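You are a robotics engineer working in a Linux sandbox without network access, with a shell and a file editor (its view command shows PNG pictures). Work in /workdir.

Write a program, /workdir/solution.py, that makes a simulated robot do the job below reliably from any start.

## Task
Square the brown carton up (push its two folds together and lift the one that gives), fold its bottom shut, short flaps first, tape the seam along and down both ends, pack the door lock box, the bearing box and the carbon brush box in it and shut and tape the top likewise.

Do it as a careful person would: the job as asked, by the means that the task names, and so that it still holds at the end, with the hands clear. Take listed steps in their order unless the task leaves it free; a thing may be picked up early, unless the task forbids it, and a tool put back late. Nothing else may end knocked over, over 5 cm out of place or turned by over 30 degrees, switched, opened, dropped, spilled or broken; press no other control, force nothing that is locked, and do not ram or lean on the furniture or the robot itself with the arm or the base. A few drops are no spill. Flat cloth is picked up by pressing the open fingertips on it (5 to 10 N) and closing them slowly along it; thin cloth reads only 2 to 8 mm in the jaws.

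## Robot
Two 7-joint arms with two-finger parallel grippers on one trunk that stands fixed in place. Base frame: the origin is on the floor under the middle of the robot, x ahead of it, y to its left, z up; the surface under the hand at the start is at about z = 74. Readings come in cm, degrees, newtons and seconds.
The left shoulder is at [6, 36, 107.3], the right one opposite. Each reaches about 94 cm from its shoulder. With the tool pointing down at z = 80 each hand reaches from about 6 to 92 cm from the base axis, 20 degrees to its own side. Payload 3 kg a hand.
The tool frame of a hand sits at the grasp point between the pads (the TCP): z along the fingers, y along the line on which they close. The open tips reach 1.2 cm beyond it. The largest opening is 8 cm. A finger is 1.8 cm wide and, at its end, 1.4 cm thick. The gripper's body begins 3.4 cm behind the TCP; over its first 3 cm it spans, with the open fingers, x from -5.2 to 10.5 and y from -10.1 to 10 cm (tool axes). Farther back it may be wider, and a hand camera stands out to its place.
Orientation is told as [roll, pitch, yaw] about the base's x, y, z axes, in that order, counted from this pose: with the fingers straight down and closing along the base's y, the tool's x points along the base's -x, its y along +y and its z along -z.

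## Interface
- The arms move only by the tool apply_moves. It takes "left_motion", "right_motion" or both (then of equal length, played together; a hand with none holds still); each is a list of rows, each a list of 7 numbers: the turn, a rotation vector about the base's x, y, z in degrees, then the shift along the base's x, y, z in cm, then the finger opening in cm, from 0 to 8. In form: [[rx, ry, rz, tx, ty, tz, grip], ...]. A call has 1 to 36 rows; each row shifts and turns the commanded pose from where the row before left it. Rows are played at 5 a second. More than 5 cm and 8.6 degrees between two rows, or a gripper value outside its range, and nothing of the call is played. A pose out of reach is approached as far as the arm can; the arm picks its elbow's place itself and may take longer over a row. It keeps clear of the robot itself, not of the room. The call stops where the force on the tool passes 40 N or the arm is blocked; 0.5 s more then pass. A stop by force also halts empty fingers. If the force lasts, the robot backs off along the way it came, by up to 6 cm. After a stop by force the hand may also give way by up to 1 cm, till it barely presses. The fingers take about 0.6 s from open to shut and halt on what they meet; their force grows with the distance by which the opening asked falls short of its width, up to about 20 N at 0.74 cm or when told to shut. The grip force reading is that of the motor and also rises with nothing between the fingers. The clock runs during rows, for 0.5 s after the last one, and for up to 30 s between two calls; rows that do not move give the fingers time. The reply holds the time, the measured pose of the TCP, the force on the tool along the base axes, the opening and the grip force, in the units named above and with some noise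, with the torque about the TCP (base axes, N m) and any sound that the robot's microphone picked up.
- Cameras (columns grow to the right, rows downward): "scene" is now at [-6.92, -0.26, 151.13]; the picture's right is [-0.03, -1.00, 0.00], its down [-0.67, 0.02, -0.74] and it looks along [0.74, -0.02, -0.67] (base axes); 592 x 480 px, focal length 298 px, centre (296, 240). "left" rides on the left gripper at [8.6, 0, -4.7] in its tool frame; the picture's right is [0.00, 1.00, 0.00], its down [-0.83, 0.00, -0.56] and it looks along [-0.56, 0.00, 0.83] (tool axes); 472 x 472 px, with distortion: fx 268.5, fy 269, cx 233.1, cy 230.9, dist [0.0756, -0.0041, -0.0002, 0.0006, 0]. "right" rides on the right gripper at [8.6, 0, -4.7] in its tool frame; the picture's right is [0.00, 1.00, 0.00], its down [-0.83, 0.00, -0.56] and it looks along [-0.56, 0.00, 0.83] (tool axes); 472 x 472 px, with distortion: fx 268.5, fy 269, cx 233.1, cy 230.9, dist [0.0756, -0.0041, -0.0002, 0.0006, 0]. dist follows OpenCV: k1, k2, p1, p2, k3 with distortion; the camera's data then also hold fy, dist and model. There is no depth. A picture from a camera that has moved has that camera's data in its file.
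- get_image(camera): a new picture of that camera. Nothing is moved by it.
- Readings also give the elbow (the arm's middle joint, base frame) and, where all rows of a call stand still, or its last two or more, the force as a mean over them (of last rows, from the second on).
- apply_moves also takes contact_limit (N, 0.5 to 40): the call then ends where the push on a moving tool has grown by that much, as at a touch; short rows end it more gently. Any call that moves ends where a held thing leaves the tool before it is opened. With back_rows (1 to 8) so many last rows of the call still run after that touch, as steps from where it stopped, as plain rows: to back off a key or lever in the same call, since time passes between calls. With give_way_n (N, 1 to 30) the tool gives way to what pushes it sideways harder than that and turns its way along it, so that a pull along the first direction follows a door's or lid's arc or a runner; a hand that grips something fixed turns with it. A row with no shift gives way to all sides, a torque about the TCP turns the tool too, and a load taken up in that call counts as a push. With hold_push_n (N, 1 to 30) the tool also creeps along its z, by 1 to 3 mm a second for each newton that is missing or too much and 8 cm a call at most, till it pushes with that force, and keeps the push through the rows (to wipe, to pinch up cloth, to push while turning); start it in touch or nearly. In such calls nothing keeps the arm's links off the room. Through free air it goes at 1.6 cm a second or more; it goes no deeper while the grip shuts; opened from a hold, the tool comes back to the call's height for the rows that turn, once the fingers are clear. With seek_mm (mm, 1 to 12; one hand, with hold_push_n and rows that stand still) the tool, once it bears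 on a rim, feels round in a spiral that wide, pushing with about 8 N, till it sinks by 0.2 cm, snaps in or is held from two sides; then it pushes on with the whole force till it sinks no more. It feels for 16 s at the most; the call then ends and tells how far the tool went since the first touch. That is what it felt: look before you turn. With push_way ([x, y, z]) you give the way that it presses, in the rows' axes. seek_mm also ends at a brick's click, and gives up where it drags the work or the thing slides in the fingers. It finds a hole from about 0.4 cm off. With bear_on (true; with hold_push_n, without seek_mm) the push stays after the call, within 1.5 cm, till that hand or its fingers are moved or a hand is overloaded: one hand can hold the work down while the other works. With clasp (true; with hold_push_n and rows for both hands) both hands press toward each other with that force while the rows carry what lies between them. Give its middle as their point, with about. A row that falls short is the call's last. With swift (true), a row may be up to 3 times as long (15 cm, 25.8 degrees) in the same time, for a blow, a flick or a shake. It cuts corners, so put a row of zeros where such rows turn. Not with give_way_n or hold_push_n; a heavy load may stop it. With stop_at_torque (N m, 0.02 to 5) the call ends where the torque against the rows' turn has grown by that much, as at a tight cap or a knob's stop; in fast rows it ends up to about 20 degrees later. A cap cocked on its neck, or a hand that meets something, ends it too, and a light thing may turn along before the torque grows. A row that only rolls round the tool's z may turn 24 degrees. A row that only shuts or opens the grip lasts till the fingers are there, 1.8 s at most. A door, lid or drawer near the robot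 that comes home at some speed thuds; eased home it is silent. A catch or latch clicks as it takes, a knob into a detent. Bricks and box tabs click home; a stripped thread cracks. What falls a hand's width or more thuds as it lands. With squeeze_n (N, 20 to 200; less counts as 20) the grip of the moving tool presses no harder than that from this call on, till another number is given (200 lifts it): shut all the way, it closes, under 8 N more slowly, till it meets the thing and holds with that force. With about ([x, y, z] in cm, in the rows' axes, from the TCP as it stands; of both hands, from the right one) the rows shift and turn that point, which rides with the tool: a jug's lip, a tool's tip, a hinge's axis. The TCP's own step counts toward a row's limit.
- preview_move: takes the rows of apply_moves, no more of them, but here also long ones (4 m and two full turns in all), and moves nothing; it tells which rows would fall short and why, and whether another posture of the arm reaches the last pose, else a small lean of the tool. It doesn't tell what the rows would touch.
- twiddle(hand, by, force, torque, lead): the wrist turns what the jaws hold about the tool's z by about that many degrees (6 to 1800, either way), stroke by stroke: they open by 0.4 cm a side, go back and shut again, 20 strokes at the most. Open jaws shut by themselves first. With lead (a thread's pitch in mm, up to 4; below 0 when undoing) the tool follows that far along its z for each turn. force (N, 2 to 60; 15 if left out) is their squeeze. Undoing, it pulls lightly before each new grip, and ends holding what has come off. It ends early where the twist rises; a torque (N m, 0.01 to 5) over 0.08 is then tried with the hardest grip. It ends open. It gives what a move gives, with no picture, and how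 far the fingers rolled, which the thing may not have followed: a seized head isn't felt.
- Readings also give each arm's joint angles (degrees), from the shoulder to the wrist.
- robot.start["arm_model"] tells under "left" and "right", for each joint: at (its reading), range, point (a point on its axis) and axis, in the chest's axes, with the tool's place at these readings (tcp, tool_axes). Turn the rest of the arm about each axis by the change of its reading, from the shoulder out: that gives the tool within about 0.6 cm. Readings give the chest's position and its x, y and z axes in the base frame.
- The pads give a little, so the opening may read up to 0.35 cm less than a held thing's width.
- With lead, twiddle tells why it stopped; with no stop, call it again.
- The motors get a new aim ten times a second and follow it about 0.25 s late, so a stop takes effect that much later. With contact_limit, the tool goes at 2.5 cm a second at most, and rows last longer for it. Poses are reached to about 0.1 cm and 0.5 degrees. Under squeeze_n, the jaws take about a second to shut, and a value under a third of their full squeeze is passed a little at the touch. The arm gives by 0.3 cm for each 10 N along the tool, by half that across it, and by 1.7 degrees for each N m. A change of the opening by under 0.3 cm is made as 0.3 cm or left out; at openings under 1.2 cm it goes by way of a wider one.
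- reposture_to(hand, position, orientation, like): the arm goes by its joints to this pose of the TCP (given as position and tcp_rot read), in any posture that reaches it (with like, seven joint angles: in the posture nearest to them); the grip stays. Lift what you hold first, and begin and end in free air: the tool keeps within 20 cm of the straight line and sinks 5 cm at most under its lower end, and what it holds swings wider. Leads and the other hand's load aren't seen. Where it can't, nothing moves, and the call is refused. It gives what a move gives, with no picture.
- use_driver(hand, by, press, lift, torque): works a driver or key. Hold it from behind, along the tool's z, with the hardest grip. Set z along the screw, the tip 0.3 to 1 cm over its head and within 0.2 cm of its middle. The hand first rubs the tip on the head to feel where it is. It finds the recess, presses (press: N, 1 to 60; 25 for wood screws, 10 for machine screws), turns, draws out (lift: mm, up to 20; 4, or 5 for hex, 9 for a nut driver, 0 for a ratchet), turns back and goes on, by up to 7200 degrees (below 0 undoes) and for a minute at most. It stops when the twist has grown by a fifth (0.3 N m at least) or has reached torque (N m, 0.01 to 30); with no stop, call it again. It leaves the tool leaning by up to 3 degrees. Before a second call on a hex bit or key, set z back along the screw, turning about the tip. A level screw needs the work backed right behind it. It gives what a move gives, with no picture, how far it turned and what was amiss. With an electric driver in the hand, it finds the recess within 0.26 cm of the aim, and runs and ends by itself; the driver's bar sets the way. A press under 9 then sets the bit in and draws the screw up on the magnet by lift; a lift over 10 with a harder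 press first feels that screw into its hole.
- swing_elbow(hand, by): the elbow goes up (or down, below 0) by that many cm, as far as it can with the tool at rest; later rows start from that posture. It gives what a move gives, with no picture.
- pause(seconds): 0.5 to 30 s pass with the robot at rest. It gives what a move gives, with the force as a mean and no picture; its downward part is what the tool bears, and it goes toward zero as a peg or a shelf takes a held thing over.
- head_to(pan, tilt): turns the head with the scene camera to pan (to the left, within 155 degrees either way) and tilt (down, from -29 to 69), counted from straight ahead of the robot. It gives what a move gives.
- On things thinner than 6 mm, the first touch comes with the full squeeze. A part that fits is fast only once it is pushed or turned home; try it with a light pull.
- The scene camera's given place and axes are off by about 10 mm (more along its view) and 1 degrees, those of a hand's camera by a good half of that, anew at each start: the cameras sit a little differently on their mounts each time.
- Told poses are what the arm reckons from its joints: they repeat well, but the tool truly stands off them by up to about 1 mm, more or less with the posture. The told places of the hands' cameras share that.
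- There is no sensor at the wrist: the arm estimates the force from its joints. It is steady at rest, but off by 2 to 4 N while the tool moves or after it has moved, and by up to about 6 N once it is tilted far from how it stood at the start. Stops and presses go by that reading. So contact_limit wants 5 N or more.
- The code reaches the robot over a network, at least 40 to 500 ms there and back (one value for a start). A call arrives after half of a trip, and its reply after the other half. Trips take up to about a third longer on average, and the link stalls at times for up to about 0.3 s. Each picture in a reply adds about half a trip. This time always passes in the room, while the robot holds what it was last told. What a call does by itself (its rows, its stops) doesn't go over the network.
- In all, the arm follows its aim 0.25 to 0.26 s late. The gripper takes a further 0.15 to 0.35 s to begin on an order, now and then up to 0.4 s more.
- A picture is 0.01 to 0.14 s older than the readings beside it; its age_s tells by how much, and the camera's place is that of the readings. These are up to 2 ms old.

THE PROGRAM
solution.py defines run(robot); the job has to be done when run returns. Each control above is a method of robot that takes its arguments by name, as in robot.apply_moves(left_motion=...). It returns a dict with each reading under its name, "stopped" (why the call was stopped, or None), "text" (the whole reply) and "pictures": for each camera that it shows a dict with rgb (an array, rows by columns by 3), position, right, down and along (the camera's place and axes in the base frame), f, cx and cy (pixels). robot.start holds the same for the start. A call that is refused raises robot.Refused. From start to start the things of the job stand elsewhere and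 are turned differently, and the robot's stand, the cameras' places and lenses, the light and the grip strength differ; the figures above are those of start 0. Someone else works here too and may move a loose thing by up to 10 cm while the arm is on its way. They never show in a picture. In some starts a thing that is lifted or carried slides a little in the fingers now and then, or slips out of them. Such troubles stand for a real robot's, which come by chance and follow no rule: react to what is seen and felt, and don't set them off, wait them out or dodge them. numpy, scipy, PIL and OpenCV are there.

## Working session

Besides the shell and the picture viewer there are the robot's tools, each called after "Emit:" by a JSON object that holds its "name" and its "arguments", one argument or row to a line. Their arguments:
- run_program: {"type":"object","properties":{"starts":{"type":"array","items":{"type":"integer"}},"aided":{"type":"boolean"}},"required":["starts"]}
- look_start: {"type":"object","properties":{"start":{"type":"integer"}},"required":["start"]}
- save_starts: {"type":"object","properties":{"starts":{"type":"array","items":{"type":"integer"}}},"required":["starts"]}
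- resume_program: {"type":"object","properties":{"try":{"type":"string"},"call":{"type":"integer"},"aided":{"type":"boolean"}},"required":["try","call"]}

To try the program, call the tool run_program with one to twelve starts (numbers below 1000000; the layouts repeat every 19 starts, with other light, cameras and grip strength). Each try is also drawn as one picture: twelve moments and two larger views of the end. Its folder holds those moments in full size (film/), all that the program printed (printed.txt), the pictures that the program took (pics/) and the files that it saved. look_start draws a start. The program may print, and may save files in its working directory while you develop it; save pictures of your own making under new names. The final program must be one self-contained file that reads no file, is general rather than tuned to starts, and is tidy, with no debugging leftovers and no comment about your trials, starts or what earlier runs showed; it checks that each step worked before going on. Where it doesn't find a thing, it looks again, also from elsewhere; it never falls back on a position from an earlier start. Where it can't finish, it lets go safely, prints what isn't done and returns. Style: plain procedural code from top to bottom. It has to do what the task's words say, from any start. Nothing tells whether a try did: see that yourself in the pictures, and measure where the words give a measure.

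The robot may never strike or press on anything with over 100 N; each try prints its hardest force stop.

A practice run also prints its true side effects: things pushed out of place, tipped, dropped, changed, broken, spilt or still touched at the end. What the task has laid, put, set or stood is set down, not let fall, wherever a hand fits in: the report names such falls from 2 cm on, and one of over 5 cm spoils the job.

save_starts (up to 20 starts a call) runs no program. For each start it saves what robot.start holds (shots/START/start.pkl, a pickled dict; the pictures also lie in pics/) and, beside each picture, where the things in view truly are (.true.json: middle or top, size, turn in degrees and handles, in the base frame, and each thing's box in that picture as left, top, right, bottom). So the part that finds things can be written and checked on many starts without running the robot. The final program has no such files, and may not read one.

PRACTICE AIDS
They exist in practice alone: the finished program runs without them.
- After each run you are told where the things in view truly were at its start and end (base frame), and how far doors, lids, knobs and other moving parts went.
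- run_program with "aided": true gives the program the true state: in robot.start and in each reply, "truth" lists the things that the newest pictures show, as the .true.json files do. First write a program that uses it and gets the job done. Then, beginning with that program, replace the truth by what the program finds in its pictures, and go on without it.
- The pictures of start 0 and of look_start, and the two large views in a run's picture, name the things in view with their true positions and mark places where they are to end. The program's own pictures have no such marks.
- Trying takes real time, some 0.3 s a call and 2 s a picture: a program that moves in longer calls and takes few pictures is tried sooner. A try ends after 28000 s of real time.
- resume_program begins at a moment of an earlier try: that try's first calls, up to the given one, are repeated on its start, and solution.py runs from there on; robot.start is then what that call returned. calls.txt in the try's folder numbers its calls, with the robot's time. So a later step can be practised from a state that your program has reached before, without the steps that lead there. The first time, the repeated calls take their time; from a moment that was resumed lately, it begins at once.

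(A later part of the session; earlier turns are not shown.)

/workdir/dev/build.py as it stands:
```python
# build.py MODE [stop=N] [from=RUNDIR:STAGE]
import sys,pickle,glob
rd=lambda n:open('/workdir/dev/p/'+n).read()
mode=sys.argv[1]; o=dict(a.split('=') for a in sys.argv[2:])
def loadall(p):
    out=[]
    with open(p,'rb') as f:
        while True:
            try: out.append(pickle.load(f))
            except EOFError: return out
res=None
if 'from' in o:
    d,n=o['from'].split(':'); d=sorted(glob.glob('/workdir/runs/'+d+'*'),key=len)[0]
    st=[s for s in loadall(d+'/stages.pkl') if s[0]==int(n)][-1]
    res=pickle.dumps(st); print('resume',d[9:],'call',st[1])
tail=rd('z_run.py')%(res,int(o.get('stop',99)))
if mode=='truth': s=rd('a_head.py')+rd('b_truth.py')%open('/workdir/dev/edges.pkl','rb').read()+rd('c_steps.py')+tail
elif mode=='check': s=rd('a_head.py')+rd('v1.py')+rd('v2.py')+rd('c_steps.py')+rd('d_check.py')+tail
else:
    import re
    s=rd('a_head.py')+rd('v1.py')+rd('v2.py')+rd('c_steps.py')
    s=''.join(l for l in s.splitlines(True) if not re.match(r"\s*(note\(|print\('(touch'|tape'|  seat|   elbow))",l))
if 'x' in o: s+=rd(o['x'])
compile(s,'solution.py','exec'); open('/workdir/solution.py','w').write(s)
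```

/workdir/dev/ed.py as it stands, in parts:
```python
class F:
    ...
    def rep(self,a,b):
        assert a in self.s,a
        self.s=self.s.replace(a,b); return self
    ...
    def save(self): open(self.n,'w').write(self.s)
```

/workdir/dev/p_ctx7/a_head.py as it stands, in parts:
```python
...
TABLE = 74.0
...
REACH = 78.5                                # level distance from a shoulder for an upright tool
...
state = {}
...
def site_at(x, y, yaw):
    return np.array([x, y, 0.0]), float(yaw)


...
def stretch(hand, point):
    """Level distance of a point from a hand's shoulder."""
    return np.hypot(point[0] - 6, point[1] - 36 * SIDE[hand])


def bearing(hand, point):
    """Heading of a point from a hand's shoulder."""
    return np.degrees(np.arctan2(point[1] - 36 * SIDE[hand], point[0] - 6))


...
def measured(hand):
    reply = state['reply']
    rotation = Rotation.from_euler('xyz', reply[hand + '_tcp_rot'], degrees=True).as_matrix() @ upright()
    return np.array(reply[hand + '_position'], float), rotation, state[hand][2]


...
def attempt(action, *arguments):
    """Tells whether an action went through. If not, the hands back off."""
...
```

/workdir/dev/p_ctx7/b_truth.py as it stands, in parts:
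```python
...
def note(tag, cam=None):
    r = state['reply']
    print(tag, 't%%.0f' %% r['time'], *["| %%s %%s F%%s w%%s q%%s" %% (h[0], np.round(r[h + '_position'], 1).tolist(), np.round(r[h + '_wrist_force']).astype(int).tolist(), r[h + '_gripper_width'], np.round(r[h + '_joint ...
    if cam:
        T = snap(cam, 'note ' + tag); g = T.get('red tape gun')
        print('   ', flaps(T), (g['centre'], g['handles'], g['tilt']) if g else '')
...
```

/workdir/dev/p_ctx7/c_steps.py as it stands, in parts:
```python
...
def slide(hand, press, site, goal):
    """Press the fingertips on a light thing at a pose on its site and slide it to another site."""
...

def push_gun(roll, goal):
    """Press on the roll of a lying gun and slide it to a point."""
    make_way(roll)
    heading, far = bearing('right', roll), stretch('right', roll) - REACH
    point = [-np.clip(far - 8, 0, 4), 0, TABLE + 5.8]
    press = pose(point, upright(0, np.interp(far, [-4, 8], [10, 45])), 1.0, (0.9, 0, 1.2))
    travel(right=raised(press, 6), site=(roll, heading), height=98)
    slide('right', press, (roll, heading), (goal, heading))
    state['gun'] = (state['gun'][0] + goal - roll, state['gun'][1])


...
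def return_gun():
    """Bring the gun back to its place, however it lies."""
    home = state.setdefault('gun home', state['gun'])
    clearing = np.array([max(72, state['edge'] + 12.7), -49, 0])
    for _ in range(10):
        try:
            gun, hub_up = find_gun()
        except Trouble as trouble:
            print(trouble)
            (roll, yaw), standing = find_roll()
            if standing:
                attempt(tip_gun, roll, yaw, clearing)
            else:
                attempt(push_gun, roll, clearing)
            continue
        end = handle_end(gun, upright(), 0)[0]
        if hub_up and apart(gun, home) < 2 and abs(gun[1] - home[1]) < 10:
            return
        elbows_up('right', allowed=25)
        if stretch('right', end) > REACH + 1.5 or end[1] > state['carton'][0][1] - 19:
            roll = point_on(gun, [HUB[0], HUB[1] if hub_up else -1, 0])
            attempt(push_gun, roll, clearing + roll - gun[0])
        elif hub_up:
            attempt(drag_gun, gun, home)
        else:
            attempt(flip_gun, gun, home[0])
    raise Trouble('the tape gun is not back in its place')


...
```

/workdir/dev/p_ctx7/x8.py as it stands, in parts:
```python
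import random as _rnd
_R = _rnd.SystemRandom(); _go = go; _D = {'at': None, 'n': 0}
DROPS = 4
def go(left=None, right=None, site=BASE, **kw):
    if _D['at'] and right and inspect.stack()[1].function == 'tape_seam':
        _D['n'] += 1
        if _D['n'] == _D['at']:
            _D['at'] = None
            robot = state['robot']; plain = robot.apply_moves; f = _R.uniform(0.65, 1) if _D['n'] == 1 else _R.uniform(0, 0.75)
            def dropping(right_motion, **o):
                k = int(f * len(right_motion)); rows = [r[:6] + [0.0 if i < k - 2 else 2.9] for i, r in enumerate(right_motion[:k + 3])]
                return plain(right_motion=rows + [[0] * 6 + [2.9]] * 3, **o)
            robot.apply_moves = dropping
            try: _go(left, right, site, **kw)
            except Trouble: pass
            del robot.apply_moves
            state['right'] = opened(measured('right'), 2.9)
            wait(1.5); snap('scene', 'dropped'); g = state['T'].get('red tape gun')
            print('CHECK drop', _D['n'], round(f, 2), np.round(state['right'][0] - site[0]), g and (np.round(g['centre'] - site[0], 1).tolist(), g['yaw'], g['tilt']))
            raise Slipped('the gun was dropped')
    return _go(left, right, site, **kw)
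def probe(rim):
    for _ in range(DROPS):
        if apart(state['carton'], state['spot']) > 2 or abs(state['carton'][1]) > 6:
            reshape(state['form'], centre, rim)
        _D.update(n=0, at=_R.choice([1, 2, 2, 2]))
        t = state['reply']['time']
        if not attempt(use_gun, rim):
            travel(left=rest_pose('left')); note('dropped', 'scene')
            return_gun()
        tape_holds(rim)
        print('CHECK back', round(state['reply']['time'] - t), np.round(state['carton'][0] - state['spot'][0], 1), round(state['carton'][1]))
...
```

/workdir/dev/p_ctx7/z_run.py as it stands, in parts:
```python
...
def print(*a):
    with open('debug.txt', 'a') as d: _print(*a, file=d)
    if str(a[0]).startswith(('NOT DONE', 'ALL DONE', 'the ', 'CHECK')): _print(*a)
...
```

```bash
cd /workdir/dev; sed -i 's/at=_R.choice(\[1, 2, 2, 2\])/at=2/; s/else _R.uniform(0, 0.75)/else _R.uniform(0.3, 0.95)/' p/x8.py; python build.py check x=x8.py from=079_start151:10 stop=11
```

```text
resume runs/079_start151 call 298
```

Emit:
{"name": "resume_program", "arguments": {
  "try": "runs/079_start151",
  "call": 298,
  "aided": true
}}

```text
start 151: the program ran to its end; ended at 1097 s after 169 calls; force stops 0; side effects: none; picture: runs/082_start151/film.png
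truly, at the start (base frame, cm): brown carton middle [74.1, -21.1, 74.2], turned -103.0 degrees; door lock box middle [78.8, -1.9, 76.0], turned -66.0 degrees; brown carton inside top [69.7, -20.1, 81.3], turned -103.0 degrees; bearing box middle [64.4, 15.0, 75.0], turned 71.0 degrees; carbon brush box middle [58.7, -0.1, 75.3], turned 49.0 degrees; brown carton back bottom flap middle [62.5, -32.7, 75.1], turned to 0.0 degrees (shut 90.0, open 0.0); brown carton front bottom flap middle [65.7, -19.1, 74.2], turned to 0.0 degrees (shut 90.0, open 0.0); brown carton back wall middle [70.9, -34.7, 75.1], turned to 178.0 degrees (shut 90.0, open 0.0); brown carton left bottom flap middle [66.8, -16.3, 74.8], turned to 0.0 degrees (shut 90.0, open 0.0); brown carton left wall middle [74.8, -18.2, 74.8], turned to 2.0 degrees (shut 90.0, open 0.0)
truly, at the end (base frame, cm): brown carton middle [61.9, 0.7, 79.2], turned -1.0 degrees; door lock box middle [62.2, -5.5, 76.3], turned -89.0 degrees; brown carton inside top [61.8, -6.5, 74.8], turned -1.0 degrees; bearing box middle [62.2, -5.5, 79.3], turned 92.0 degrees; carbon brush box middle [62.3, -5.1, 81.6], turned 91.0 degrees; red tape gun middle [100.1, -23.7, 82.2], turned -155.0 degrees; leaflet middle [111.7, -31.1, 87.3], turned -91.0 degrees; brown carton right top flap middle [68.8, -6.7, 84.0], turned to 88.6 degrees (shut 90.0, open 0.0); brown carton back top flap middle [62.4, -10.9, 86.6], turned to 50.6 degrees (shut 90.0, open 0.0); brown carton right wall middle [72.3, -6.6, 79.2], turned to 87.3 degrees (shut 90.0, open 0.0); brown carton front top flap middle [61.9, -2.0, 86.7], turned to 48.7 degrees (shut 90.0, open 0.0)
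truly, parts that move: brown carton back bottom flap turns from 90 (shut) to 0 (open) degrees: 0 at the start, 0 to 90.4 on the way, 90 at the end; brown carton front bottom flap turns from 90 (shut) to 0 (open) degrees: 0 at the start, 0 to 90.3 on the way, 90 at the end; brown carton back wall turns from 90 (shut) to 0 (open) degrees: 178 at the start, 45 to 178 on the way, 92.7 at the end; brown carton left bottom flap turns from 90 (shut) to 0 (open) degrees: 0 at the start, 0 to 165.8 on the way, 89.7 at the end; brown carton left wall turns from 90 (shut) to 0 (open) degrees: 2 at the start, 2 to 135 on the way, 87.3 at the end; brown carton back top flap turns from 90 (shut) to 0 (open) degrees: 0 at the start, -97.2 to 90.3 on the way, 50.6 at the end; brown carton front top flap turns from 90 (shut) to 0 (open) degrees: 0 at the start, -102.2 to 90.3 on the way, 48.7 at the end; brown carton left top flap turns from 90 (shut) to 0 (open) degrees: 0 at the start, -101.9 to 166.9 on the way, 88.6 at the end
CHECK drop 2 0.75 [ 14.   1. 106.] ([36.2, -8.8, 82.2], -155.0, 90)
the gun was dropped
the tape gun is not to be seen
the tape gun is not to be seen
the tape gun is not to be seen
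the tape gun is not to be seen
NOT DONE: tape the top - Trouble('the tape gun is not back in its place') | line ['probe:1554', 'return_gun:1243']
```

```bash
cd /workdir/runs/082_start151; grep -v '^      c' debug.txt | cut -c1-260 | tail -70; ls film
```

```text
  see find tape gun [108.1 -19.1] -322.1 share 0.65 [] moved [-8.6 -1.9] ERR [7.17 4.23] 12.9 
  see find tape gun [122.7 -17.7] -165.5 share 0.41 [] moved [14.6  1.5] ERR [21.79  5.7 ] -10.5 
  see find tape gun [137.7 -13.8] -347.1 share 0.42 [] moved [29.6  5.4] ERR [36.8  9.6] -12.1 
  see find tape gun [121.1 -22.2] -166.3 share 0.28 [] moved [12.9 -3.1] ERR [20.11  1.18] -11.3 
  see find tape gun [113.5 -23.6] -165.5 share 0.37 [] moved [ 5.4 -4.5] ERR [12.57 -0.25] -10.5 
the tape gun is not to be seen
  see find_roll tape [ 99.6 -26.2] -169.2 share 0.24 [] moved [ 1.7 -1.9]  
  see find_roll tape [ 97.2 -24.9] -153.2 share 0.31 [] moved [-0.7 -0.6]  
  see find_roll tape [ 97.4 -24.8] -154.2 share 0.51 [] moved [-0.5 -0.5]  
a hand fell 7 cm short of its aim
a hand fell 5 cm short of its aim
  see find tape gun [112.8 -12.1] -240.8 share 0.22 [] moved [15.4 12.7] ERR [11.87 11.27] 4.2 
  see find tape gun [111.  -19.5] -159.7 share 0.45 [] moved [13.6  5.3] ERR [10.08  3.81] -4.7 
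  see find tape gun [129.7 -14.6] -162.0 share 0.39 [] moved [18.7  5. ] ERR [28.77  8.8 ] -7.0 
  see find tape gun [130.2 -14.3] 17.1 share 0.46 [] moved [19.2  5.3] ERR [29.27  9.08] -7.9 
a hand fell 12 cm short of its aim
  see find_roll tape [ 99.9 -25.5] -153.3 share 0.23 [] moved [ 2.5 -0.7]  
  see find_roll tape [ 97.2 -25. ] -152.9 share 0.28 [] moved [-0.2 -0.2]  
  see find_roll tape [ 97.2 -24.9] -153.9 share 0.52 [] moved [-0.2 -0.1]  
a hand fell 7 cm short of its aim
a hand fell 5 cm short of its aim
  see find tape gun [110.  -22.4] -170.9 share 0.22 [] moved [12.8  2.6] ERR [9.05 0.99] -15.9 
  see find tape gun [111.3 -19.6] -158.3 share 0.39 [] moved [14.1  5.4] ERR [10.33  3.78] -3.3 
  see find tape gun [116.8 -17. ] -161.5 share 0.53 [] moved [19.6  7.9] ERR [15.81  6.31] -6.5 
  see find tape gun [108.2 -20.4] -159.2 share 0.43 [] moved [11.   4.6] ERR [7.28 3.  ] -4.2 
  see find tape gun [130.3 -36.9] 7.6 share 0.40 [] moved [ 13.6 -19.8] ERR [ 29.37 -13.54] -17.4 
  see find tape gun [127.4 -32.4] 26.6 share 0.37 [] moved [ 10.7 -15.4] ERR [26.49 -9.06] 1.6 
  see find tape gun [106.7 -19.5] -317.6 share 0.44 [] moved [-10.1  -2.4] ERR [5.74 3.86] 17.4 
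  see find tape gun [108.  -19.1] -321.8 share 0.66 [] moved [-8.8 -2. ] ERR [7.03 4.3 ] 13.2 
  see find tape gun [120.9 -21.5] -345.9 share 0.42 [] moved [12.9 -2.5] ERR [19.94  1.81] -10.9 
  see find tape gun [137.8 -13.8] -347.1 share 0.42 [] moved [29.8  5.2] ERR [36.82  9.53] -12.1 
  see find tape gun [121.7 -22.1] -166.6 share 0.26 [] moved [13.7 -3. ] ERR [20.77  1.25] -11.6 
  see find tape gun [120.5 -26.4] -172.3 share 0.36 [] moved [12.5 -7.3] ERR [19.57 -3.05] -17.3 
the tape gun is not to be seen
  see find_roll tape [ 98.9 -25.8] -155.0 share 0.21 [] moved [ 1.7 -0.9]  
  see find_roll tape [ 97.2 -24.9] -153.5 share 0.28 [] moved [-0.  0.]  
  see find_roll tape [ 97.2 -24.9] -153.9 share 0.53 [] moved [0. 0.]  
a hand fell 7 cm short of its aim
a hand fell 5 cm short of its aim
  see find tape gun [112.5 -12.5] -235.7 share 0.21 [] moved [15.3 12.4] ERR [11.51 10.9 ] 9.3 
  see find tape gun [111.2 -19.6] -158.5 share 0.41 [] moved [14.   5.3] ERR [10.25  3.71] -3.5 
  see find tape gun [116.8 -17.1] -161.2 share 0.54 [] moved [19.6  7.8] ERR [15.82  6.27] -6.2 
  see find tape gun [108.2 -20.4] -159.3 share 0.44 [] moved [11.   4.5] ERR [7.29 2.96] -4.3 
  see find tape gun [130.5 -36.9] 8.1 share 0.40 [] moved [ 13.7 -19.8] ERR [ 29.54 -13.56] -16.9 
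  see find tape gun [127.5 -32.3] -332.4 share 0.39 [] moved [ 10.7 -15.2] ERR [26.51 -8.96] 2.6 
  see find tape gun [115.4  -7. ] -155.7 share 0.42 [] moved [-1.4 10.1] ERR [14.41 16.37] -0.7 
  see find tape gun [108.1 -19. ] -322.1 share 0.64 [] moved [-8.7 -1.9] ERR [7.15 4.32] 12.9 
  see find tape gun [123.  -17.7] -165.9 share 0.45 [] moved [14.9  1.4] ERR [22.06  5.7 ] -10.9 
  see find tape gun [137.9 -13.8] -346.9 share 0.43 [] moved [29.8  5.2] ERR [36.97  9.56] -11.9 
  see find tape gun [121.  -22.3] -165.9 share 0.26 [] moved [12.9 -3.2] ERR [20.06  1.1 ] -10.9 
  see find tape gun [120.1 -26.5] -171.8 share 0.36 [] moved [12.  -7.4] ERR [19.16 -3.11] -16.8 
the tape gun is not to be seen
  see find_roll tape [ 99.7 -26.5] -170.7 share 0.22 [] moved [ 2.5 -1.5]  
  see find_roll tape [ 97.2 -25. ] -153.5 share 0.28 [] moved [ 0.  -0.1]  
  see find_roll tape [ 97.3 -24.9] -154.0 share 0.54 [] moved [ 0.1 -0. ]  
a hand fell 7 cm short of its aim
a hand fell 5 cm short of its aim
  see find tape gun [112.7 -12.1] -237.9 share 0.20 [] moved [15.5 12.8] ERR [11.81 11.23] 7.1 
  see find tape gun [111.4 -19.3] -159.6 share 0.46 [] moved [14.1  5.6] ERR [10.41  4.03] -4.6 
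  see find tape gun [125.7 -20.5] 14.3 share 0.39 [] moved [14.3 -1.2] ERR [24.76  2.84] -10.7 
  see find tape gun [122.2 -16.6] 19.4 share 0.48 [] moved [10.9  2.7] ERR [21.28  6.74] -5.6 
a hand fell 4 cm short of its aim
  see find_roll tape [ 98.8 -25.8] -154.4 share 0.21 [] moved [ 1.6 -0.8]  
  see find_roll tape [ 97.2 -25. ] -153.1 share 0.28 [] moved [-0.1 -0.1]  
  see find_roll tape [ 97.2 -24.9] -154.0 share 0.51 [] moved [-0.1 -0. ]  
a hand fell 7 cm short of its aim
a hand fell 5 cm short of its aim
NOT DONE: tape the top - Trouble('the tape gun is not back in its place') | line ['probe:1554', 'return_gun:1243']
trouble t1096 | l [44.0, 35.0, 108.0] F[1, 2, -1] w7.96 q[15, -31, -12, 147, -7, 64, 7] | r [90.4, -26.0, 107.2] F[-2, -1, -1] w8.0 q[2, 62, 13, 28, -5, 72, -19] 
   gun ([100.1, -23.7, 82.2], -155.0, 90, [68.4, 96.0], [[106.2, -20.9, 88.9]])
00_0s.png
01_45s.png
02_96s.png
03_138s.png
04_199s.png
05_286s.png
06_442s.png
07_608s.png
08_740s.png
09_836s.png
10_1035s.png
11_1097s.png
```

View /workdir/runs/082_start151/film.png

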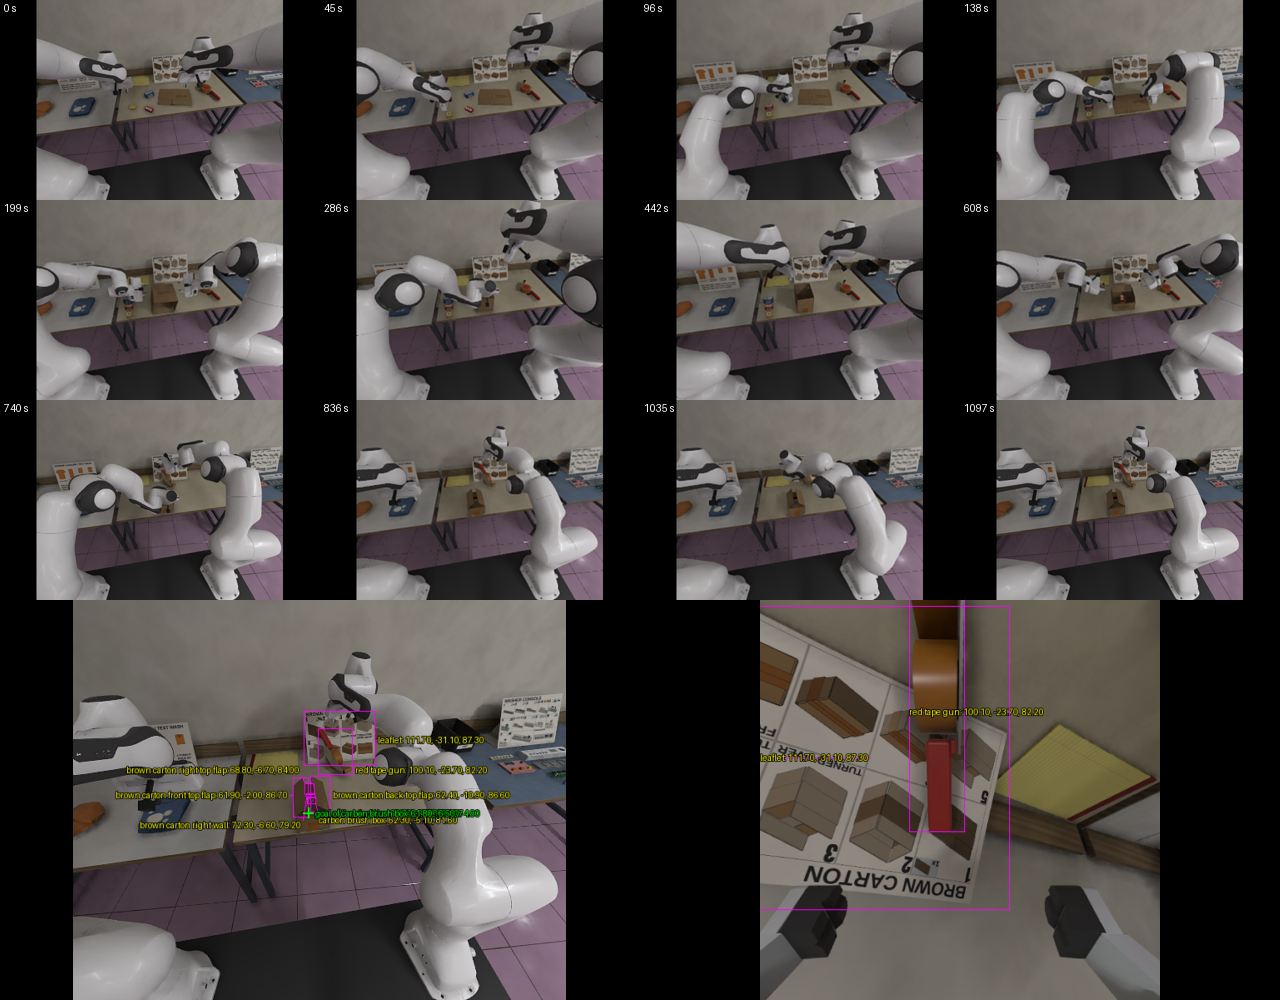

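```bash
cd /workdir/runs/082_start151; grep -n -A14 'CHECK drop' debug.txt | cut -c1-200; sed -n 296,325p calls.txt | cut -c1-120; cat ../../dev/ed.py; cat ../../dev/p/x7.py
```

```text
22:CHECK drop 2 0.75 [ 14.   1. 106.] ([36.2, -8.8, 82.2], -155.0, 90)
23-the gun was dropped
24-      c320 apply t742.5 | l [54.6, -14.7, 97.0] F[1, 1, 0] w6.96 | r [78.0, -14.0, 106.2] F[-1, 0, -2] w2.88  
25-      c321 apply t746.6 | l [44.0, 34.9, 108.0] F[1, 2, 0] w7.96 | r [78.0, -13.9, 106.1] F[-1, 2, -3] w2.88  
26-dropped t747 | l [44.0, 34.9, 108.0] F[1, 2, 0] w7.96 q[12, -31, -9, 147, -5, 63, 6] | r [78.0, -13.9, 106.1] F[-1, 2, -3] w2.88 q[-6, 40, 12, 80, 75, 77, 56] 
27-   gun ([100.1, -23.7, 82.2], -155.0, 90, [68.4, 96.0], [[106.2, -20.9, 88.9]])
28-      c323 apply t751.7 | l [44.0, 34.9, 108.0] F[1, 2, -1] w7.96 | r [73.0, -14.6, 104.0] F[0, 0, 0] w7.96  
29-  see find tape gun [ 63.6 -22.3] -87.9 share 0.62 [] moved [-14.4  -8.4] ERR [-37.39   1.05] -22.9 
30-  see find tape gun [ 63.5 -22.1] -88.2 share 0.87 [] moved [-14.5  -8.1] ERR [-37.46   1.25] -23.2 
31-      c325 apply t755.2 | l [44.0, 34.9, 108.0] F[1, 0, -1] w7.96 | r [57.6, -25.8, 110.0] F[-1, -1, -1] w7.96  
32-  see find tape gun [73.4 -9.1] -5.8 share 0.18 [] moved [ 9.9 13. ]  
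33-  see find tape gun [73.3 -9.7] -0.4 share 0.30 [] moved [ 9.8 12.4]  
34-      c327 apply t758.9 | l [43.9, 34.9, 108.0] F[1, 2, 0] w7.96 | r [55.6, -21.0, 115.4] F[0, 1, 1] w7.96  
35-  see find tape gun [ 71.4 -21.4] -58.3 share 0.11 [] moved [7.9 0.7]  
36-  see find tape gun [ 67.  -17.8] -82.3 share 0.36 [] moved [3.5 4.3]  
296 700.8 s apply_moves
297 701.0 s get_image
298 701.4 s get_image
299 705.3 s apply_moves
300 709.4 s apply_moves
301 711.7 s apply_moves
302 711.9 s get_image
303 715.7 s apply_moves
304 716.0 s get_image
305 719.5 s apply_moves
306 719.7 s get_image
307 721.0 s apply_moves
308 722.9 s apply_moves
309 724.9 s apply_moves
310 726.1 s pause
311 726.3 s get_image
312 728.1 s apply_moves
313 728.4 s get_image
314 729.6 s apply_moves
315 730.5 s apply_moves
316 734.2 s apply_moves
317 737.8 s apply_moves
318 740.0 s pause
319 740.2 s get_image
320 742.5 s apply_moves
321 746.6 s apply_moves
322 746.8 s get_image
323 751.7 s apply_moves
324 751.9 s get_image
325 755.2 s apply_moves
class F:
    def __init__(self,n): self.n='/workdir/dev/p/'+n; self.s=open(self.n).read()
    def rep(self,a,b):
        assert a in self.s,a
        self.s=self.s.replace(a,b); return self
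    def cut(self,a,b,new):
        i=self.s.index(a); j=self.s.index(b,i) if b else len(self.s); self.s=self.s[:i]+new+self.s[j:]; return self
    def save(self): open(self.n,'w').write(self.s)

def probe():
    clearing = np.array([max(72, state['edge'] + 12.7), -49, 0])
    for goals in ((-97,), (100, 145), (100, 172), (100, 160, 250)):
        for yaw in goals:
            for _ in range(2):
                gun, up = find_gun()
                if abs(wrap(gun[1] - yaw)) < 6: break
                elbows_up('right', allowed=25)
                attempt(drag_gun, gun, (clearing, gun[1] + wrap(yaw - gun[1]))); note('dragged')
        note('placed'); t = state['reply']['time']
        return_gun(); note('returned'); print('CHECK', yaw, np.round(gun[1]), 'home', state['gun home'], state['gun'], round(state['reply']['time'] - t))
_let_go = let_go
def let_go(*a):
    note('end of drag'); _let_go(*a)
_grip_gun = grip_gun
def grip_gun(*a):
    r = _grip_gun(*a); note('start of drag'); return r
STEPS = STEPS[:11] + (('probe', probe, ()),)
```

```bash
cd /workdir/dev; python - <<'E'
from ed import F
f=F('c_steps.py')
f.rep('''def push_gun(roll, goal):
    """Press on the roll of a lying gun and slide it to a point."""''','''def push_gun(roll, goal, standing=False):
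    """Press on the gun's roll and slide it to a point."""''')
f.rep("    point = [-np.clip(far - 8, 0, 4), 0, TABLE + 5.8]\n","    point = [0, 0, TABLE + 10.8] if standing else [-np.clip(far - 8, 0, 4), 0, TABLE + 5.8]\n")
f.rep('''            if standing:
                attempt(tip_gun, roll, yaw, clearing)
            else:
                attempt(push_gun, roll, clearing)
''','''            if standing and stretch('right', roll) < REACH + 2:
                attempt(tip_gun, roll, yaw, clearing)
            else:
                attempt(push_gun, roll, clearing, standing)
''')
f.save()
open('p/x9.py','w').write('''
def probe(rim):
    state.update(left=(None, None, 8), right=(None, None, 2.9)); state.update(left=measured('left'), right=measured('right'))
    state['gun'] = site_at(*state['right'][0][:2], 0)
    return_gun(); note('returned', 'scene')
_push_gun = push_gun
def push_gun(*a):
    print('CHECK push', np.round(a[0], 1), a[2:]); _push_gun(*a); note('pushed', 'scene')
STEPS = tuple((n, probe if f is tape_shut else f, a) for n, f, a in STEPS)
''')
E
python build.py check x=x9.py from=079_start151:10 stop=11
```

```text
resume runs/079_start151 call 298
```

Emit:
{"name": "resume_program", "arguments": {
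  "try": "runs/082_start151",
  "call": 322,
  "aided": true
}}

```text
start 151: the program ran to its end; ended at 1267 s after 214 calls; force stops 0; side effects: none; picture: runs/083_start151/film.png
truly, at the start (base frame, cm): brown carton middle [74.1, -21.1, 74.2], turned -103.0 degrees; door lock box middle [78.8, -1.9, 76.0], turned -66.0 degrees; brown carton inside top [69.7, -20.1, 81.3], turned -103.0 degrees; bearing box middle [64.4, 15.0, 75.0], turned 71.0 degrees; carbon brush box middle [58.7, -0.1, 75.3], turned 49.0 degrees; brown carton back bottom flap middle [62.5, -32.7, 75.1], turned to 0.0 degrees (shut 90.0, open 0.0); brown carton front bottom flap middle [65.7, -19.1, 74.2], turned to 0.0 degrees (shut 90.0, open 0.0); brown carton back wall middle [70.9, -34.7, 75.1], turned to 178.0 degrees (shut 90.0, open 0.0); brown carton left bottom flap middle [66.8, -16.3, 74.8], turned to 0.0 degrees (shut 90.0, open 0.0); brown carton left wall middle [74.8, -18.2, 74.8], turned to 2.0 degrees (shut 90.0, open 0.0)
truly, at the end (base frame, cm): brown carton middle [61.9, 0.6, 79.2], turned -1.0 degrees; brown carton inside top [61.8, -6.6, 74.8], turned -1.0 degrees; carbon brush box middle [62.2, -5.3, 81.6], turned 91.0 degrees; red tape gun middle [99.5, -24.8, 82.7], turned -155.0 degrees; leaflet middle [111.7, -31.1, 87.3], turned -91.0 degrees; brown carton right wall middle [72.3, -6.8, 79.2], turned to 87.3 degrees (shut 90.0, open 0.0); brown carton right top flap middle [68.8, -6.9, 84.0], turned to 88.6 degrees (shut 90.0, open 0.0); brown carton back top flap middle [62.4, -11.1, 86.6], turned to 50.6 degrees (shut 90.0, open 0.0); brown carton back wall middle [62.4, -13.8, 79.2], turned to 92.7 degrees (shut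 90.0, open 0.0); notepad middle [108.5, 11.0, 74.4], turned -4.0 degrees; brown carton front top flap middle [61.9, -2.1, 86.7], turned to 48.7 degrees (shut 90.0, open 0.0)
truly, parts that move: brown carton back bottom flap turns from 90 (shut) to 0 (open) degrees: 0 at the start, 0 to 90 on the way, 90 at the end; brown carton front bottom flap turns from 90 (shut) to 0 (open) degrees: 0 at the start, 0 to 90 on the way, 90 at the end; brown carton back wall turns from 90 (shut) to 0 (open) degrees: 178 at the start, 92.7 to 178 on the way, 92.7 at the end; brown carton left bottom flap turns from 90 (shut) to 0 (open) degrees: 0 at the start, 0 to 89.7 on the way, 89.7 at the end; brown carton left wall turns from 90 (shut) to 0 (open) degrees: 2 at the start, 2 to 87.3 on the way, 87.3 at the end; brown carton front top flap turns from 90 (shut) to 0 (open) degrees: 33.7 at the start, 33.7 to 90.3 on the way, 48.7 at the end; brown carton back top flap turns from 90 (shut) to 0 (open) degrees: 37.9 at the start, 37.9 to 90.3 on the way, 50.6 at the end; brown carton left top flap turns from 90 (shut) to 0 (open) degrees: 88.2 at the start, 88.2 to 90 on the way, 88.6 at the end
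the tape gun is not to be seen
CHECK push [ 97.9 -24.8   0. ] (True,)
CHECK push [ 97.2 -24.9   0. ] (True,)
the tape gun is not to be seen
CHECK push [ 89.9 -30.    0. ] (True,)
the tape gun is not to be seen
CHECK push [ 89.7 -29.9   0. ] (True,)
the tape gun is not to be seen
CHECK push [ 89.8 -30.1   0. ] (True,)
the tape gun is not to be seen
CHECK push [ 89.6 -29.9   0. ] (True,)
the tape gun is not to be seen
CHECK push [ 89.7 -30.    0. ] (True,)
the tape gun is not to be seen
CHECK push [ 89.6 -30.    0. ] (True,)
the tape gun is not to be seen
CHECK push [ 98.2 -26.2   0. ] (True,)
CHECK push [ 97.5 -25.6   0. ] (True,)
NOT DONE: tape the top - Trouble('the tape gun is not back in its place') | line ['probe:1528', 'return_gun:1243']
```

```bash
cd /workdir/runs/083_start151; grep -v 'see find tape' debug.txt | cut -c1-250 | grep -A14 'CHECK push' | head -60
```

```text
CHECK push [ 97.9 -24.8   0. ] (True,)
      c315 apply t790.4 | l [57.2, -14.8, 95.0] F[1, -1, 0] w6.96 | r [71.2, -21.3, 114.3] F[-3, 0, 0] w7.96  
      c316 apply t791.9 | l [57.3, -14.9, 87.4] F[0, 0, 8] w6.96 | r [71.2, -21.3, 114.4] F[-3, 0, -1] w7.96  
      c317 apply t794.2 | l [57.3, -14.9, 86.0] F[-1, 0, 12] w6.88 | r [71.2, -21.3, 114.4] F[-2, 0, -1] w7.96  
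      c318 apply t796.8 | l [57.2, -6.8, 86.2] F[2, -4, 8] w6.98 | r [71.2, -21.3, 114.4] F[-2, -1, -1] w7.96  
      c319 apply t798.1 | l [57.2, -6.5, 90.8] F[2, -1, -1] w6.96 | r [71.2, -21.3, 114.3] F[-1, -1, -1] w7.96  
      c320 apply t802.0 | l [44.0, 34.9, 108.0] F[-1, 1, -1] w7.96 | r [71.2, -21.3, 114.4] F[-1, -1, 0] w7.96  
      c321 apply t806.0 | l [44.0, 34.9, 108.0] F[1, 1, -1] w7.96 | r [97.8, -24.8, 92.4] F[-2, 0, -3] w1.04  
      c322 apply t807.1 | l [44.0, 34.9, 108.0] F[1, 1, -1] w7.96 | r [97.6, -24.7, 90.0] F[-3, -2, -1] w1.04  
a hand fell 3 cm short of its aim
      c323 apply t810.2 | l [44.0, 34.9, 108.0] F[0, 1, 0] w7.96 | r [94.7, -25.1, 101.8] F[0, -1, -3] w1.04  
      c324 apply t812.3 | l [44.0, 34.9, 108.0] F[0, 1, -1] w7.96 | r [82.9, -28.7, 101.0] F[-1, -2, 0] w8.0  
      c326 apply t815.1 | l [44.0, 34.9, 108.0] F[0, 1, -2] w7.96 | r [86.9, -24.9, 101.9] F[-3, -1, -1] w8.0  
      c328 apply t819.3 | l [44.0, 34.9, 108.0] F[0, 0, -1] w7.96 | r [90.1, -5.7, 100.2] F[-2, -2, -1] w8.0  
a hand fell 5 cm short of its aim
--
CHECK push [ 97.2 -24.9   0. ] (True,)
      c333 apply t834.5 | l [44.0, 34.9, 108.0] F[0, 0, -1] w7.96 | r [97.0, -24.8, 92.2] F[-2, -2, -2] w1.04  
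      c334 apply t836.7 | l [44.0, 34.9, 108.0] F[1, 1, 0] w7.96 | r [97.0, -24.8, 87.4] F[-1, -1, -3] w1.04  
      c335 apply t839.2 | l [44.0, 34.9, 108.0] F[1, 1, -1] w7.96 | r [97.0, -24.8, 86.2] F[-2, 0, -1] w1.04  stopped in row 8 (right hand): the force on the tool changed by as much as was asked; the commanded pose now lies on the row's line, as far 
      c336 apply t840.5 | l [44.0, 34.9, 108.0] F[1, 1, -1] w7.96 | r [95.9, -26.1, 86.0] F[-1, -1, 1] w1.04  
      c337 apply t841.9 | l [44.0, 34.9, 108.0] F[0, 2, -1] w7.96 | r [95.7, -26.1, 90.6] F[-2, -2, -1] w1.04  
pushed t842 | l [44.0, 34.9, 108.0] F[0, 2, -1] w7.96 q[14, -31, -11, 147, -7, 63, 7] | r [95.7, -26.1, 90.6] F[-2, -2, -1] w1.04 q[7, 67, -1, 54, 3, 14, -2] 
   gun ([99.5, -24.8, 82.7], -155.0, 90, [67.1, 98.3], [[103.9, -22.7, 90.8]])
      c339 apply t845.5 | l [44.0, 34.9, 108.0] F[1, 1, -1] w7.96 | r [65.6, -50.2, 104.5] F[-1, 0, 1] w7.96  
      c341 apply t848.4 | l [44.0, 35.0, 108.0] F[0, 2, -1] w7.96 | r [63.3, -49.6, 110.0] F[-2, -1, 0] w7.96  
      c343 apply t852.5 | l [44.1, 35.0, 108.0] F[0, 2, -1] w7.96 | r [63.4, -44.5, 115.4] F[-1, 0, -2] w7.96  
      c345 apply t858.0 | l [44.1, 35.0, 108.0] F[0, 2, 0] w7.96 | r [60.9, -54.3, 115.4] F[-1, 0, -2] w7.96  
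      c347 apply t863.0 | l [44.1, 35.0, 108.0] F[0, 2, -2] w7.96 | r [58.5, -48.5, 121.0] F[-1, 1, 0] w7.96  
      c349 apply t868.7 | l [44.1, 35.0, 108.0] F[1, 2, -1] w7.96 | r [64.5, -49.9, 107.1] F[0, -1, 0] w7.96  
the tape gun is not to be seen
--
CHECK push [ 89.9 -30.    0. ] (True,)
      c355 apply t886.0 | l [44.1, 34.9, 108.0] F[0, 1, -1] w7.96 | r [89.9, -30.0, 92.2] F[-2, 0, -2] w0.94  
      c356 apply t887.3 | l [44.0, 34.9, 108.0] F[-1, 1, -1] w7.96 | r [89.9, -30.0, 87.3] F[-2, -1, -1] w0.94  
      c357 apply t889.7 | l [44.0, 34.9, 108.0] F[0, 1, -1] w7.96 | r [89.9, -30.0, 85.6] F[-1, -3, -1] w0.94  
      c358 apply t895.4 | l [44.1, 34.9, 108.0] F[1, 2, -1] w7.96 | r [72.2, -48.8, 77.7] F[-1, -1, -3] w0.94  
      c359 apply t896.7 | l [44.1, 34.9, 108.0] F[0, 0, -1] w7.96 | r [72.1, -48.9, 82.7] F[-1, -1, -2] w0.94  
pushed t897 | l [44.1, 34.9, 108.0] F[0, 0, -1] w7.96 q[14, -31, -11, 147, -6, 63, 7] | r [72.1, -48.9, 82.7] F[-1, -1, -2] w0.94 q[-34, 42, 21, 120, -5, -14, -20] 
   gun ([99.5, -24.8, 82.7], -155.0, 90, [67.1, 98.3], [[103.9, -22.7, 90.8]])
      c361 apply t900.2 | l [44.0, 34.9, 108.0] F[0, 2, -1] w7.96 | r [65.8, -50.3, 104.5] F[-2, 0, -2] w7.96  
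      c363 apply t902.9 | l [44.0, 34.9, 108.0] F[2, 3, 0] w7.96 | r [63.5, -49.7, 110.0] F[-1, 1, 0] w7.96  
      c365 apply t906.8 | l [44.0, 35.0, 108.0] F[2, 2, -1] w7.96 | r [63.6, -44.6, 115.4] F[-1, 0, -1] w7.96  
      c367 apply t912.1 | l [44.0, 34.9, 108.0] F[1, 2, -1] w7.96 | r [61.2, -54.5, 115.5] F[-1, -1, 0] w7.96  
      c369 apply t916.8 | l [44.0, 34.9, 108.0] F[0, 1, -1] w7.96 | r [58.7, -48.6, 120.9] F[-1, 0, 0] w7.96  
      c371 apply t922.3 | l [44.0, 34.9, 108.0] F[1, 2, -1] w7.96 | r [64.7, -50.0, 107.2] F[-2, -1, 1] w7.96  
the tape gun is not to be seen
--
CHECK push [ 89.7 -29.9   0. ] (True,)
      c377 apply t939.0 | l [44.1, 34.9, 108.0] F[1, 2, -2] w7.96 | r [89.7, -29.9, 92.3] F[-2, -1, -2] w1.0  
      c378 apply t940.4 | l [44.1, 34.9, 108.0] F[1, 2, -2] w7.96 | r [89.7, -29.9, 87.3] F[-1, -2, -2] w1.0  
      c379 apply t942.8 | l [44.1, 34.9, 108.0] F[1, 2, -2] w7.96 | r [89.7, -29.9, 85.7] F[-3, -2, -2] w1.0  
      c380 apply t948.5 | l [44.1, 34.9, 108.0] F[0, 1, -2] w7.96 | r [72.0, -48.9, 77.6] F[-1, -1, -3] w1.0  
      c381 apply t949.8 | l [44.1, 34.9, 108.0] F[0, 1, -2] w7.96 | r [72.0, -48.9, 82.7] F[-2, -1, -1] w1.0  
pushed t950 | l [44.1, 34.9, 108.0] F[0, 1, -2] w7.96 q[14, -31, -11, 147, -6, 63, 7] | r [72.0, -48.9, 82.7] F[-2, -1, -1] w1.0 q[-31, 41, 13, 117, -36, -14, 10] 
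   gun ([99.5, -24.8, 82.7], -155.0, 90, [67.1, 98.3], [[103.9, -22.7, 90.8]])
      c383 apply t954.0 | l [44.1, 34.9, 108.0] F[1, 1, 0] w7.96 | r [68.0, -45.7, 104.5] F[-2, 0, 0] w8.0  
      c385 apply t956.8 | l [44.1, 34.9, 108.0] F[2, 2, -1] w7.96 | r [65.5, -45.3, 109.9] F[-1, 0, -1] w8.0  
      c387 apply t960.8 | l [44.1, 34.9, 108.0] F[2, 1, -2] w7.96 | r [65.3, -40.2, 115.4] F[-1, -2, -1] w8.0  
      c389 apply t966.5 | l [44.1, 34.9, 108.0] F[2, 1, -2] w7.96 | r [63.8, -50.2, 115.5] F[-1, 0, 0] w8.0  
```

```bash
cd /workdir/dev; python - <<'E'
from ed import F
f=F('c_steps.py')
f.rep("    slide('right', press, (roll, heading), (goal, heading))\n","    slide('right', press, (roll, heading), (goal, bearing('right', goal)))\n")
f.save()
s=open('p/x9.py').read()
s=s.replace("STEPS = tuple","""_go = go
def go(*a, **k):
    try: return _go(*a, **k)
    finally:
        if inspect.stack()[1].function == 'slide' and k.get('right'): print(state['reply']['text'][:900])
STEPS = tuple""").replace("_push_gun(*a); note('pushed', 'scene')","_push_gun(*a); note('pushed', 'scene'); print('CHECK gun', state['T'].get('red tape gun', {}).get('centre'))")
open('p/x9.py','w').write(s)
E
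python build.py check x=x9.py from=079_start151:10 stop=11
```

```text
resume runs/079_start151 call 298
```

Emit:
{"name": "resume_program", "arguments": {
  "try": "runs/082_start151",
  "call": 322,
  "aided": true
}}

```text
start 151: the program ran to its end; ended at 1000 s after 101 calls; force stops 0; side effects: none; picture: runs/084_start151/film.png
truly, at the start (base frame, cm): brown carton middle [74.1, -21.1, 74.2], turned -103.0 degrees; door lock box middle [78.8, -1.9, 76.0], turned -66.0 degrees; brown carton inside top [69.7, -20.1, 81.3], turned -103.0 degrees; bearing box middle [64.4, 15.0, 75.0], turned 71.0 degrees; carbon brush box middle [58.7, -0.1, 75.3], turned 49.0 degrees; brown carton back bottom flap middle [62.5, -32.7, 75.1], turned to 0.0 degrees (shut 90.0, open 0.0); brown carton front bottom flap middle [65.7, -19.1, 74.2], turned to 0.0 degrees (shut 90.0, open 0.0); brown carton back wall middle [70.9, -34.7, 75.1], turned to 178.0 degrees (shut 90.0, open 0.0); brown carton left bottom flap middle [66.8, -16.3, 74.8], turned to 0.0 degrees (shut 90.0, open 0.0); brown carton left wall middle [74.8, -18.2, 74.8], turned to 2.0 degrees (shut 90.0, open 0.0)
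truly, at the end (base frame, cm): brown carton middle [61.8, 0.6, 79.2], turned -1.0 degrees; carbon brush box middle [62.1, -5.2, 81.6], turned 91.0 degrees; red tape gun middle [73.0, -64.5, 76.9], turned 10.0 degrees
truly, parts that move: brown carton back bottom flap turns from 90 (shut) to 0 (open) degrees: 0 at the start, 0 to 90 on the way, 90 at the end; brown carton front bottom flap turns from 90 (shut) to 0 (open) degrees: 0 at the start, 0 to 90 on the way, 90 at the end; brown carton back wall turns from 90 (shut) to 0 (open) degrees: 178 at the start, 92.7 to 178 on the way, 92.7 at the end; brown carton left bottom flap turns from 90 (shut) to 0 (open) degrees: 0 at the start, 0 to 89.7 on the way, 89.7 at the end; brown carton left wall turns from 90 (shut) to 0 (open) degrees: 2 at the start, 2 to 87.3 on the way, 87.3 at the end; brown carton right top flap turns from 90 (shut) to 0 (open) degrees: 88.6 at the start, 88.6 to 89.5 on the way, 88.6 at the end; brown carton back top flap turns from 90 (shut) to 0 (open) degrees: 50.6 at the start, 50.6 to 82.5 on the way, 50.6 at the end; brown carton front top flap turns from 90 (shut) to 0 (open) degrees: 48.7 at the start, 48.7 to 83.5 on the way, 48.7 at the end
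the tape gun is not to be seen
CHECK push [ 97.9 -24.8   0. ] (True,)
CHECK gun [100.1, -23.7, 82.2]
the tape gun is not to be seen
CHECK push [ 96.6 -25.9   0. ] (True,)
CHECK gun [76.5, -47.8, 82.7]
the tape gun is not to be seen
```

```bash
cd /workdir/runs/084_start151; grep -v 'see find tape' debug.txt | cut -c1-250 | grep -A24 'CHECK push' | head -70
```

```text
CHECK push [ 97.9 -24.8   0. ] (True,)
      c315 apply t793.5 | l [57.3, -14.7, 94.9] F[1, 0, 0] w6.96 | r [71.1, -21.4, 114.4] F[-2, 0, -1] w7.96  
      c316 apply t795.1 | l [57.3, -14.7, 87.3] F[1, 0, 8] w6.96 | r [71.1, -21.3, 114.4] F[-1, -1, 0] w7.96  
      c317 apply t797.6 | l [57.3, -14.8, 86.4] F[0, 2, 9] w7.0 | r [71.1, -21.3, 114.4] F[0, -1, 0] w7.96  stopped in row 8 (left hand): the force on the tool changed by as much as was asked; the commanded pose now lies on the row's line, as far alo
      c318 apply t800.1 | l [57.1, -6.7, 86.5] F[0, -3, 8] w7.0 | r [71.1, -21.4, 114.4] F[0, -1, -1] w7.96  
      c319 apply t801.4 | l [57.2, -6.4, 91.1] F[0, -1, -1] w6.96 | r [71.1, -21.3, 114.4] F[-1, 0, -1] w7.96  
      c320 apply t805.3 | l [44.1, 35.0, 108.0] F[0, 1, -1] w7.96 | r [71.1, -21.3, 114.4] F[-1, 0, -1] w7.96  
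      c321 apply t808.8 | l [44.1, 35.0, 108.0] F[1, 1, 0] w7.96 | r [97.7, -24.8, 92.2] F[-1, -1, -2] w1.04  
      c322 apply t810.1 | l [44.1, 35.0, 108.0] F[1, 1, 0] w7.96 | r [97.4, -24.9, 89.0] F[0, -1, -2] w1.04  
time: 810.1
left_position: [44.07, 34.99, 108.04]
left_tcp_rot: [0.1, 0.1, 0.1]
left_wrist_force: [0.7, 1.2, -0.1]
left_moment: [-0.11, 0.05, -0.02]
left_gripper_width: 7.96
left_grip_force: 0.2
left_joint angles: [13.5, -30.5, -10.9, 146.8, -6.3, 63.5, 7.0]
left_elbow: [-2.5, 39.6, 138.61]
right_position: [97.45, -24.93, 88.97]
right_tcp_rot: [-0.1, -45.1, 7.3]
right_wrist_force: [0.3, -1.0, -1.8]
right_moment: [-0.2, -0.46, -0.24]
right_gripper_width: 1.04
right_grip_force: 0.2
right_joint angles: [8.2, 83.0, -4.1, 27.4, 6.0, 24.6, -2.3]
--
CHECK push [ 96.6 -25.9   0. ] (True,)
      c343 apply t862.1 | l [44.1, 35.0, 108.0] F[0, 2, -1] w7.96 | r [96.4, -25.8, 92.3] F[-1, -2, -1] w1.04  
      c344 apply t863.5 | l [44.1, 35.0, 108.0] F[0, 2, -1] w7.96 | r [96.4, -25.9, 87.3] F[-2, -2, 1] w1.04  
time: 863.5
left_position: [44.06, 35.01, 108.0]
left_tcp_rot: [0.1, 0.1, 0.1]
left_wrist_force: [0.0, 1.7, -0.9]
left_moment: [-0.23, -0.2, -0.04]
left_gripper_width: 7.96
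left_grip_force: 0.1
left_joint angles: [13.4, -30.5, -10.9, 146.9, -6.3, 63.5, 7.0]
left_elbow: [-2.5, 39.6, 138.61]
right_position: [96.35, -25.87, 87.3]
right_tcp_rot: [-0.2, -45.1, 6.3]
right_wrist_force: [-2.5, -2.5, 1.1]
right_moment: [0.0, -0.39, -0.05]
right_gripper_width: 1.04
right_grip_force: 0.1
right_joint angles: [9.3, 74.9, -5.5, 45.0, 9.2, 15.1, -4.0]
right_elbow: [38.31, -31.5, 107.61]
right joints allow a turn about the tool's z of: [140.0, -230.0]
chest position: [-0.02, 0.02, 107.3]
chest axes: [[1.0, 0.0, 0.0001], [0.0, 1.0, -0.0001], [-0.0001, 0.0001, 1.0]]
head pan, tilt: [-8.5, 44.3]
      c345 apply t865.8 | l [44.0, 35.0, 108.0] F[0, 2, -1] w7.96 | r [96.4, -25.8, 86.0] F[-5, -2, 3] w1.04  
```

```bash
cd /workdir/dev; python - <<'E'
from ed import F
f=F('c_steps.py')
f.rep("    point = [0, 0, TABLE + 10.8] if standing else [-np.clip(far - 8, 0, 4), 0, TABLE + 5.8]\n","    point = [-np.clip(far - 12, 0, 2), 0, TABLE + 10.8] if standing else [-np.clip(far - 8, 0, 4), 0, TABLE + 5.8]\n")
f.save()
E
python build.py check x=x8.py from=079_start148:10 stop=11
```

```text
resume runs/079_start148 call 290
```

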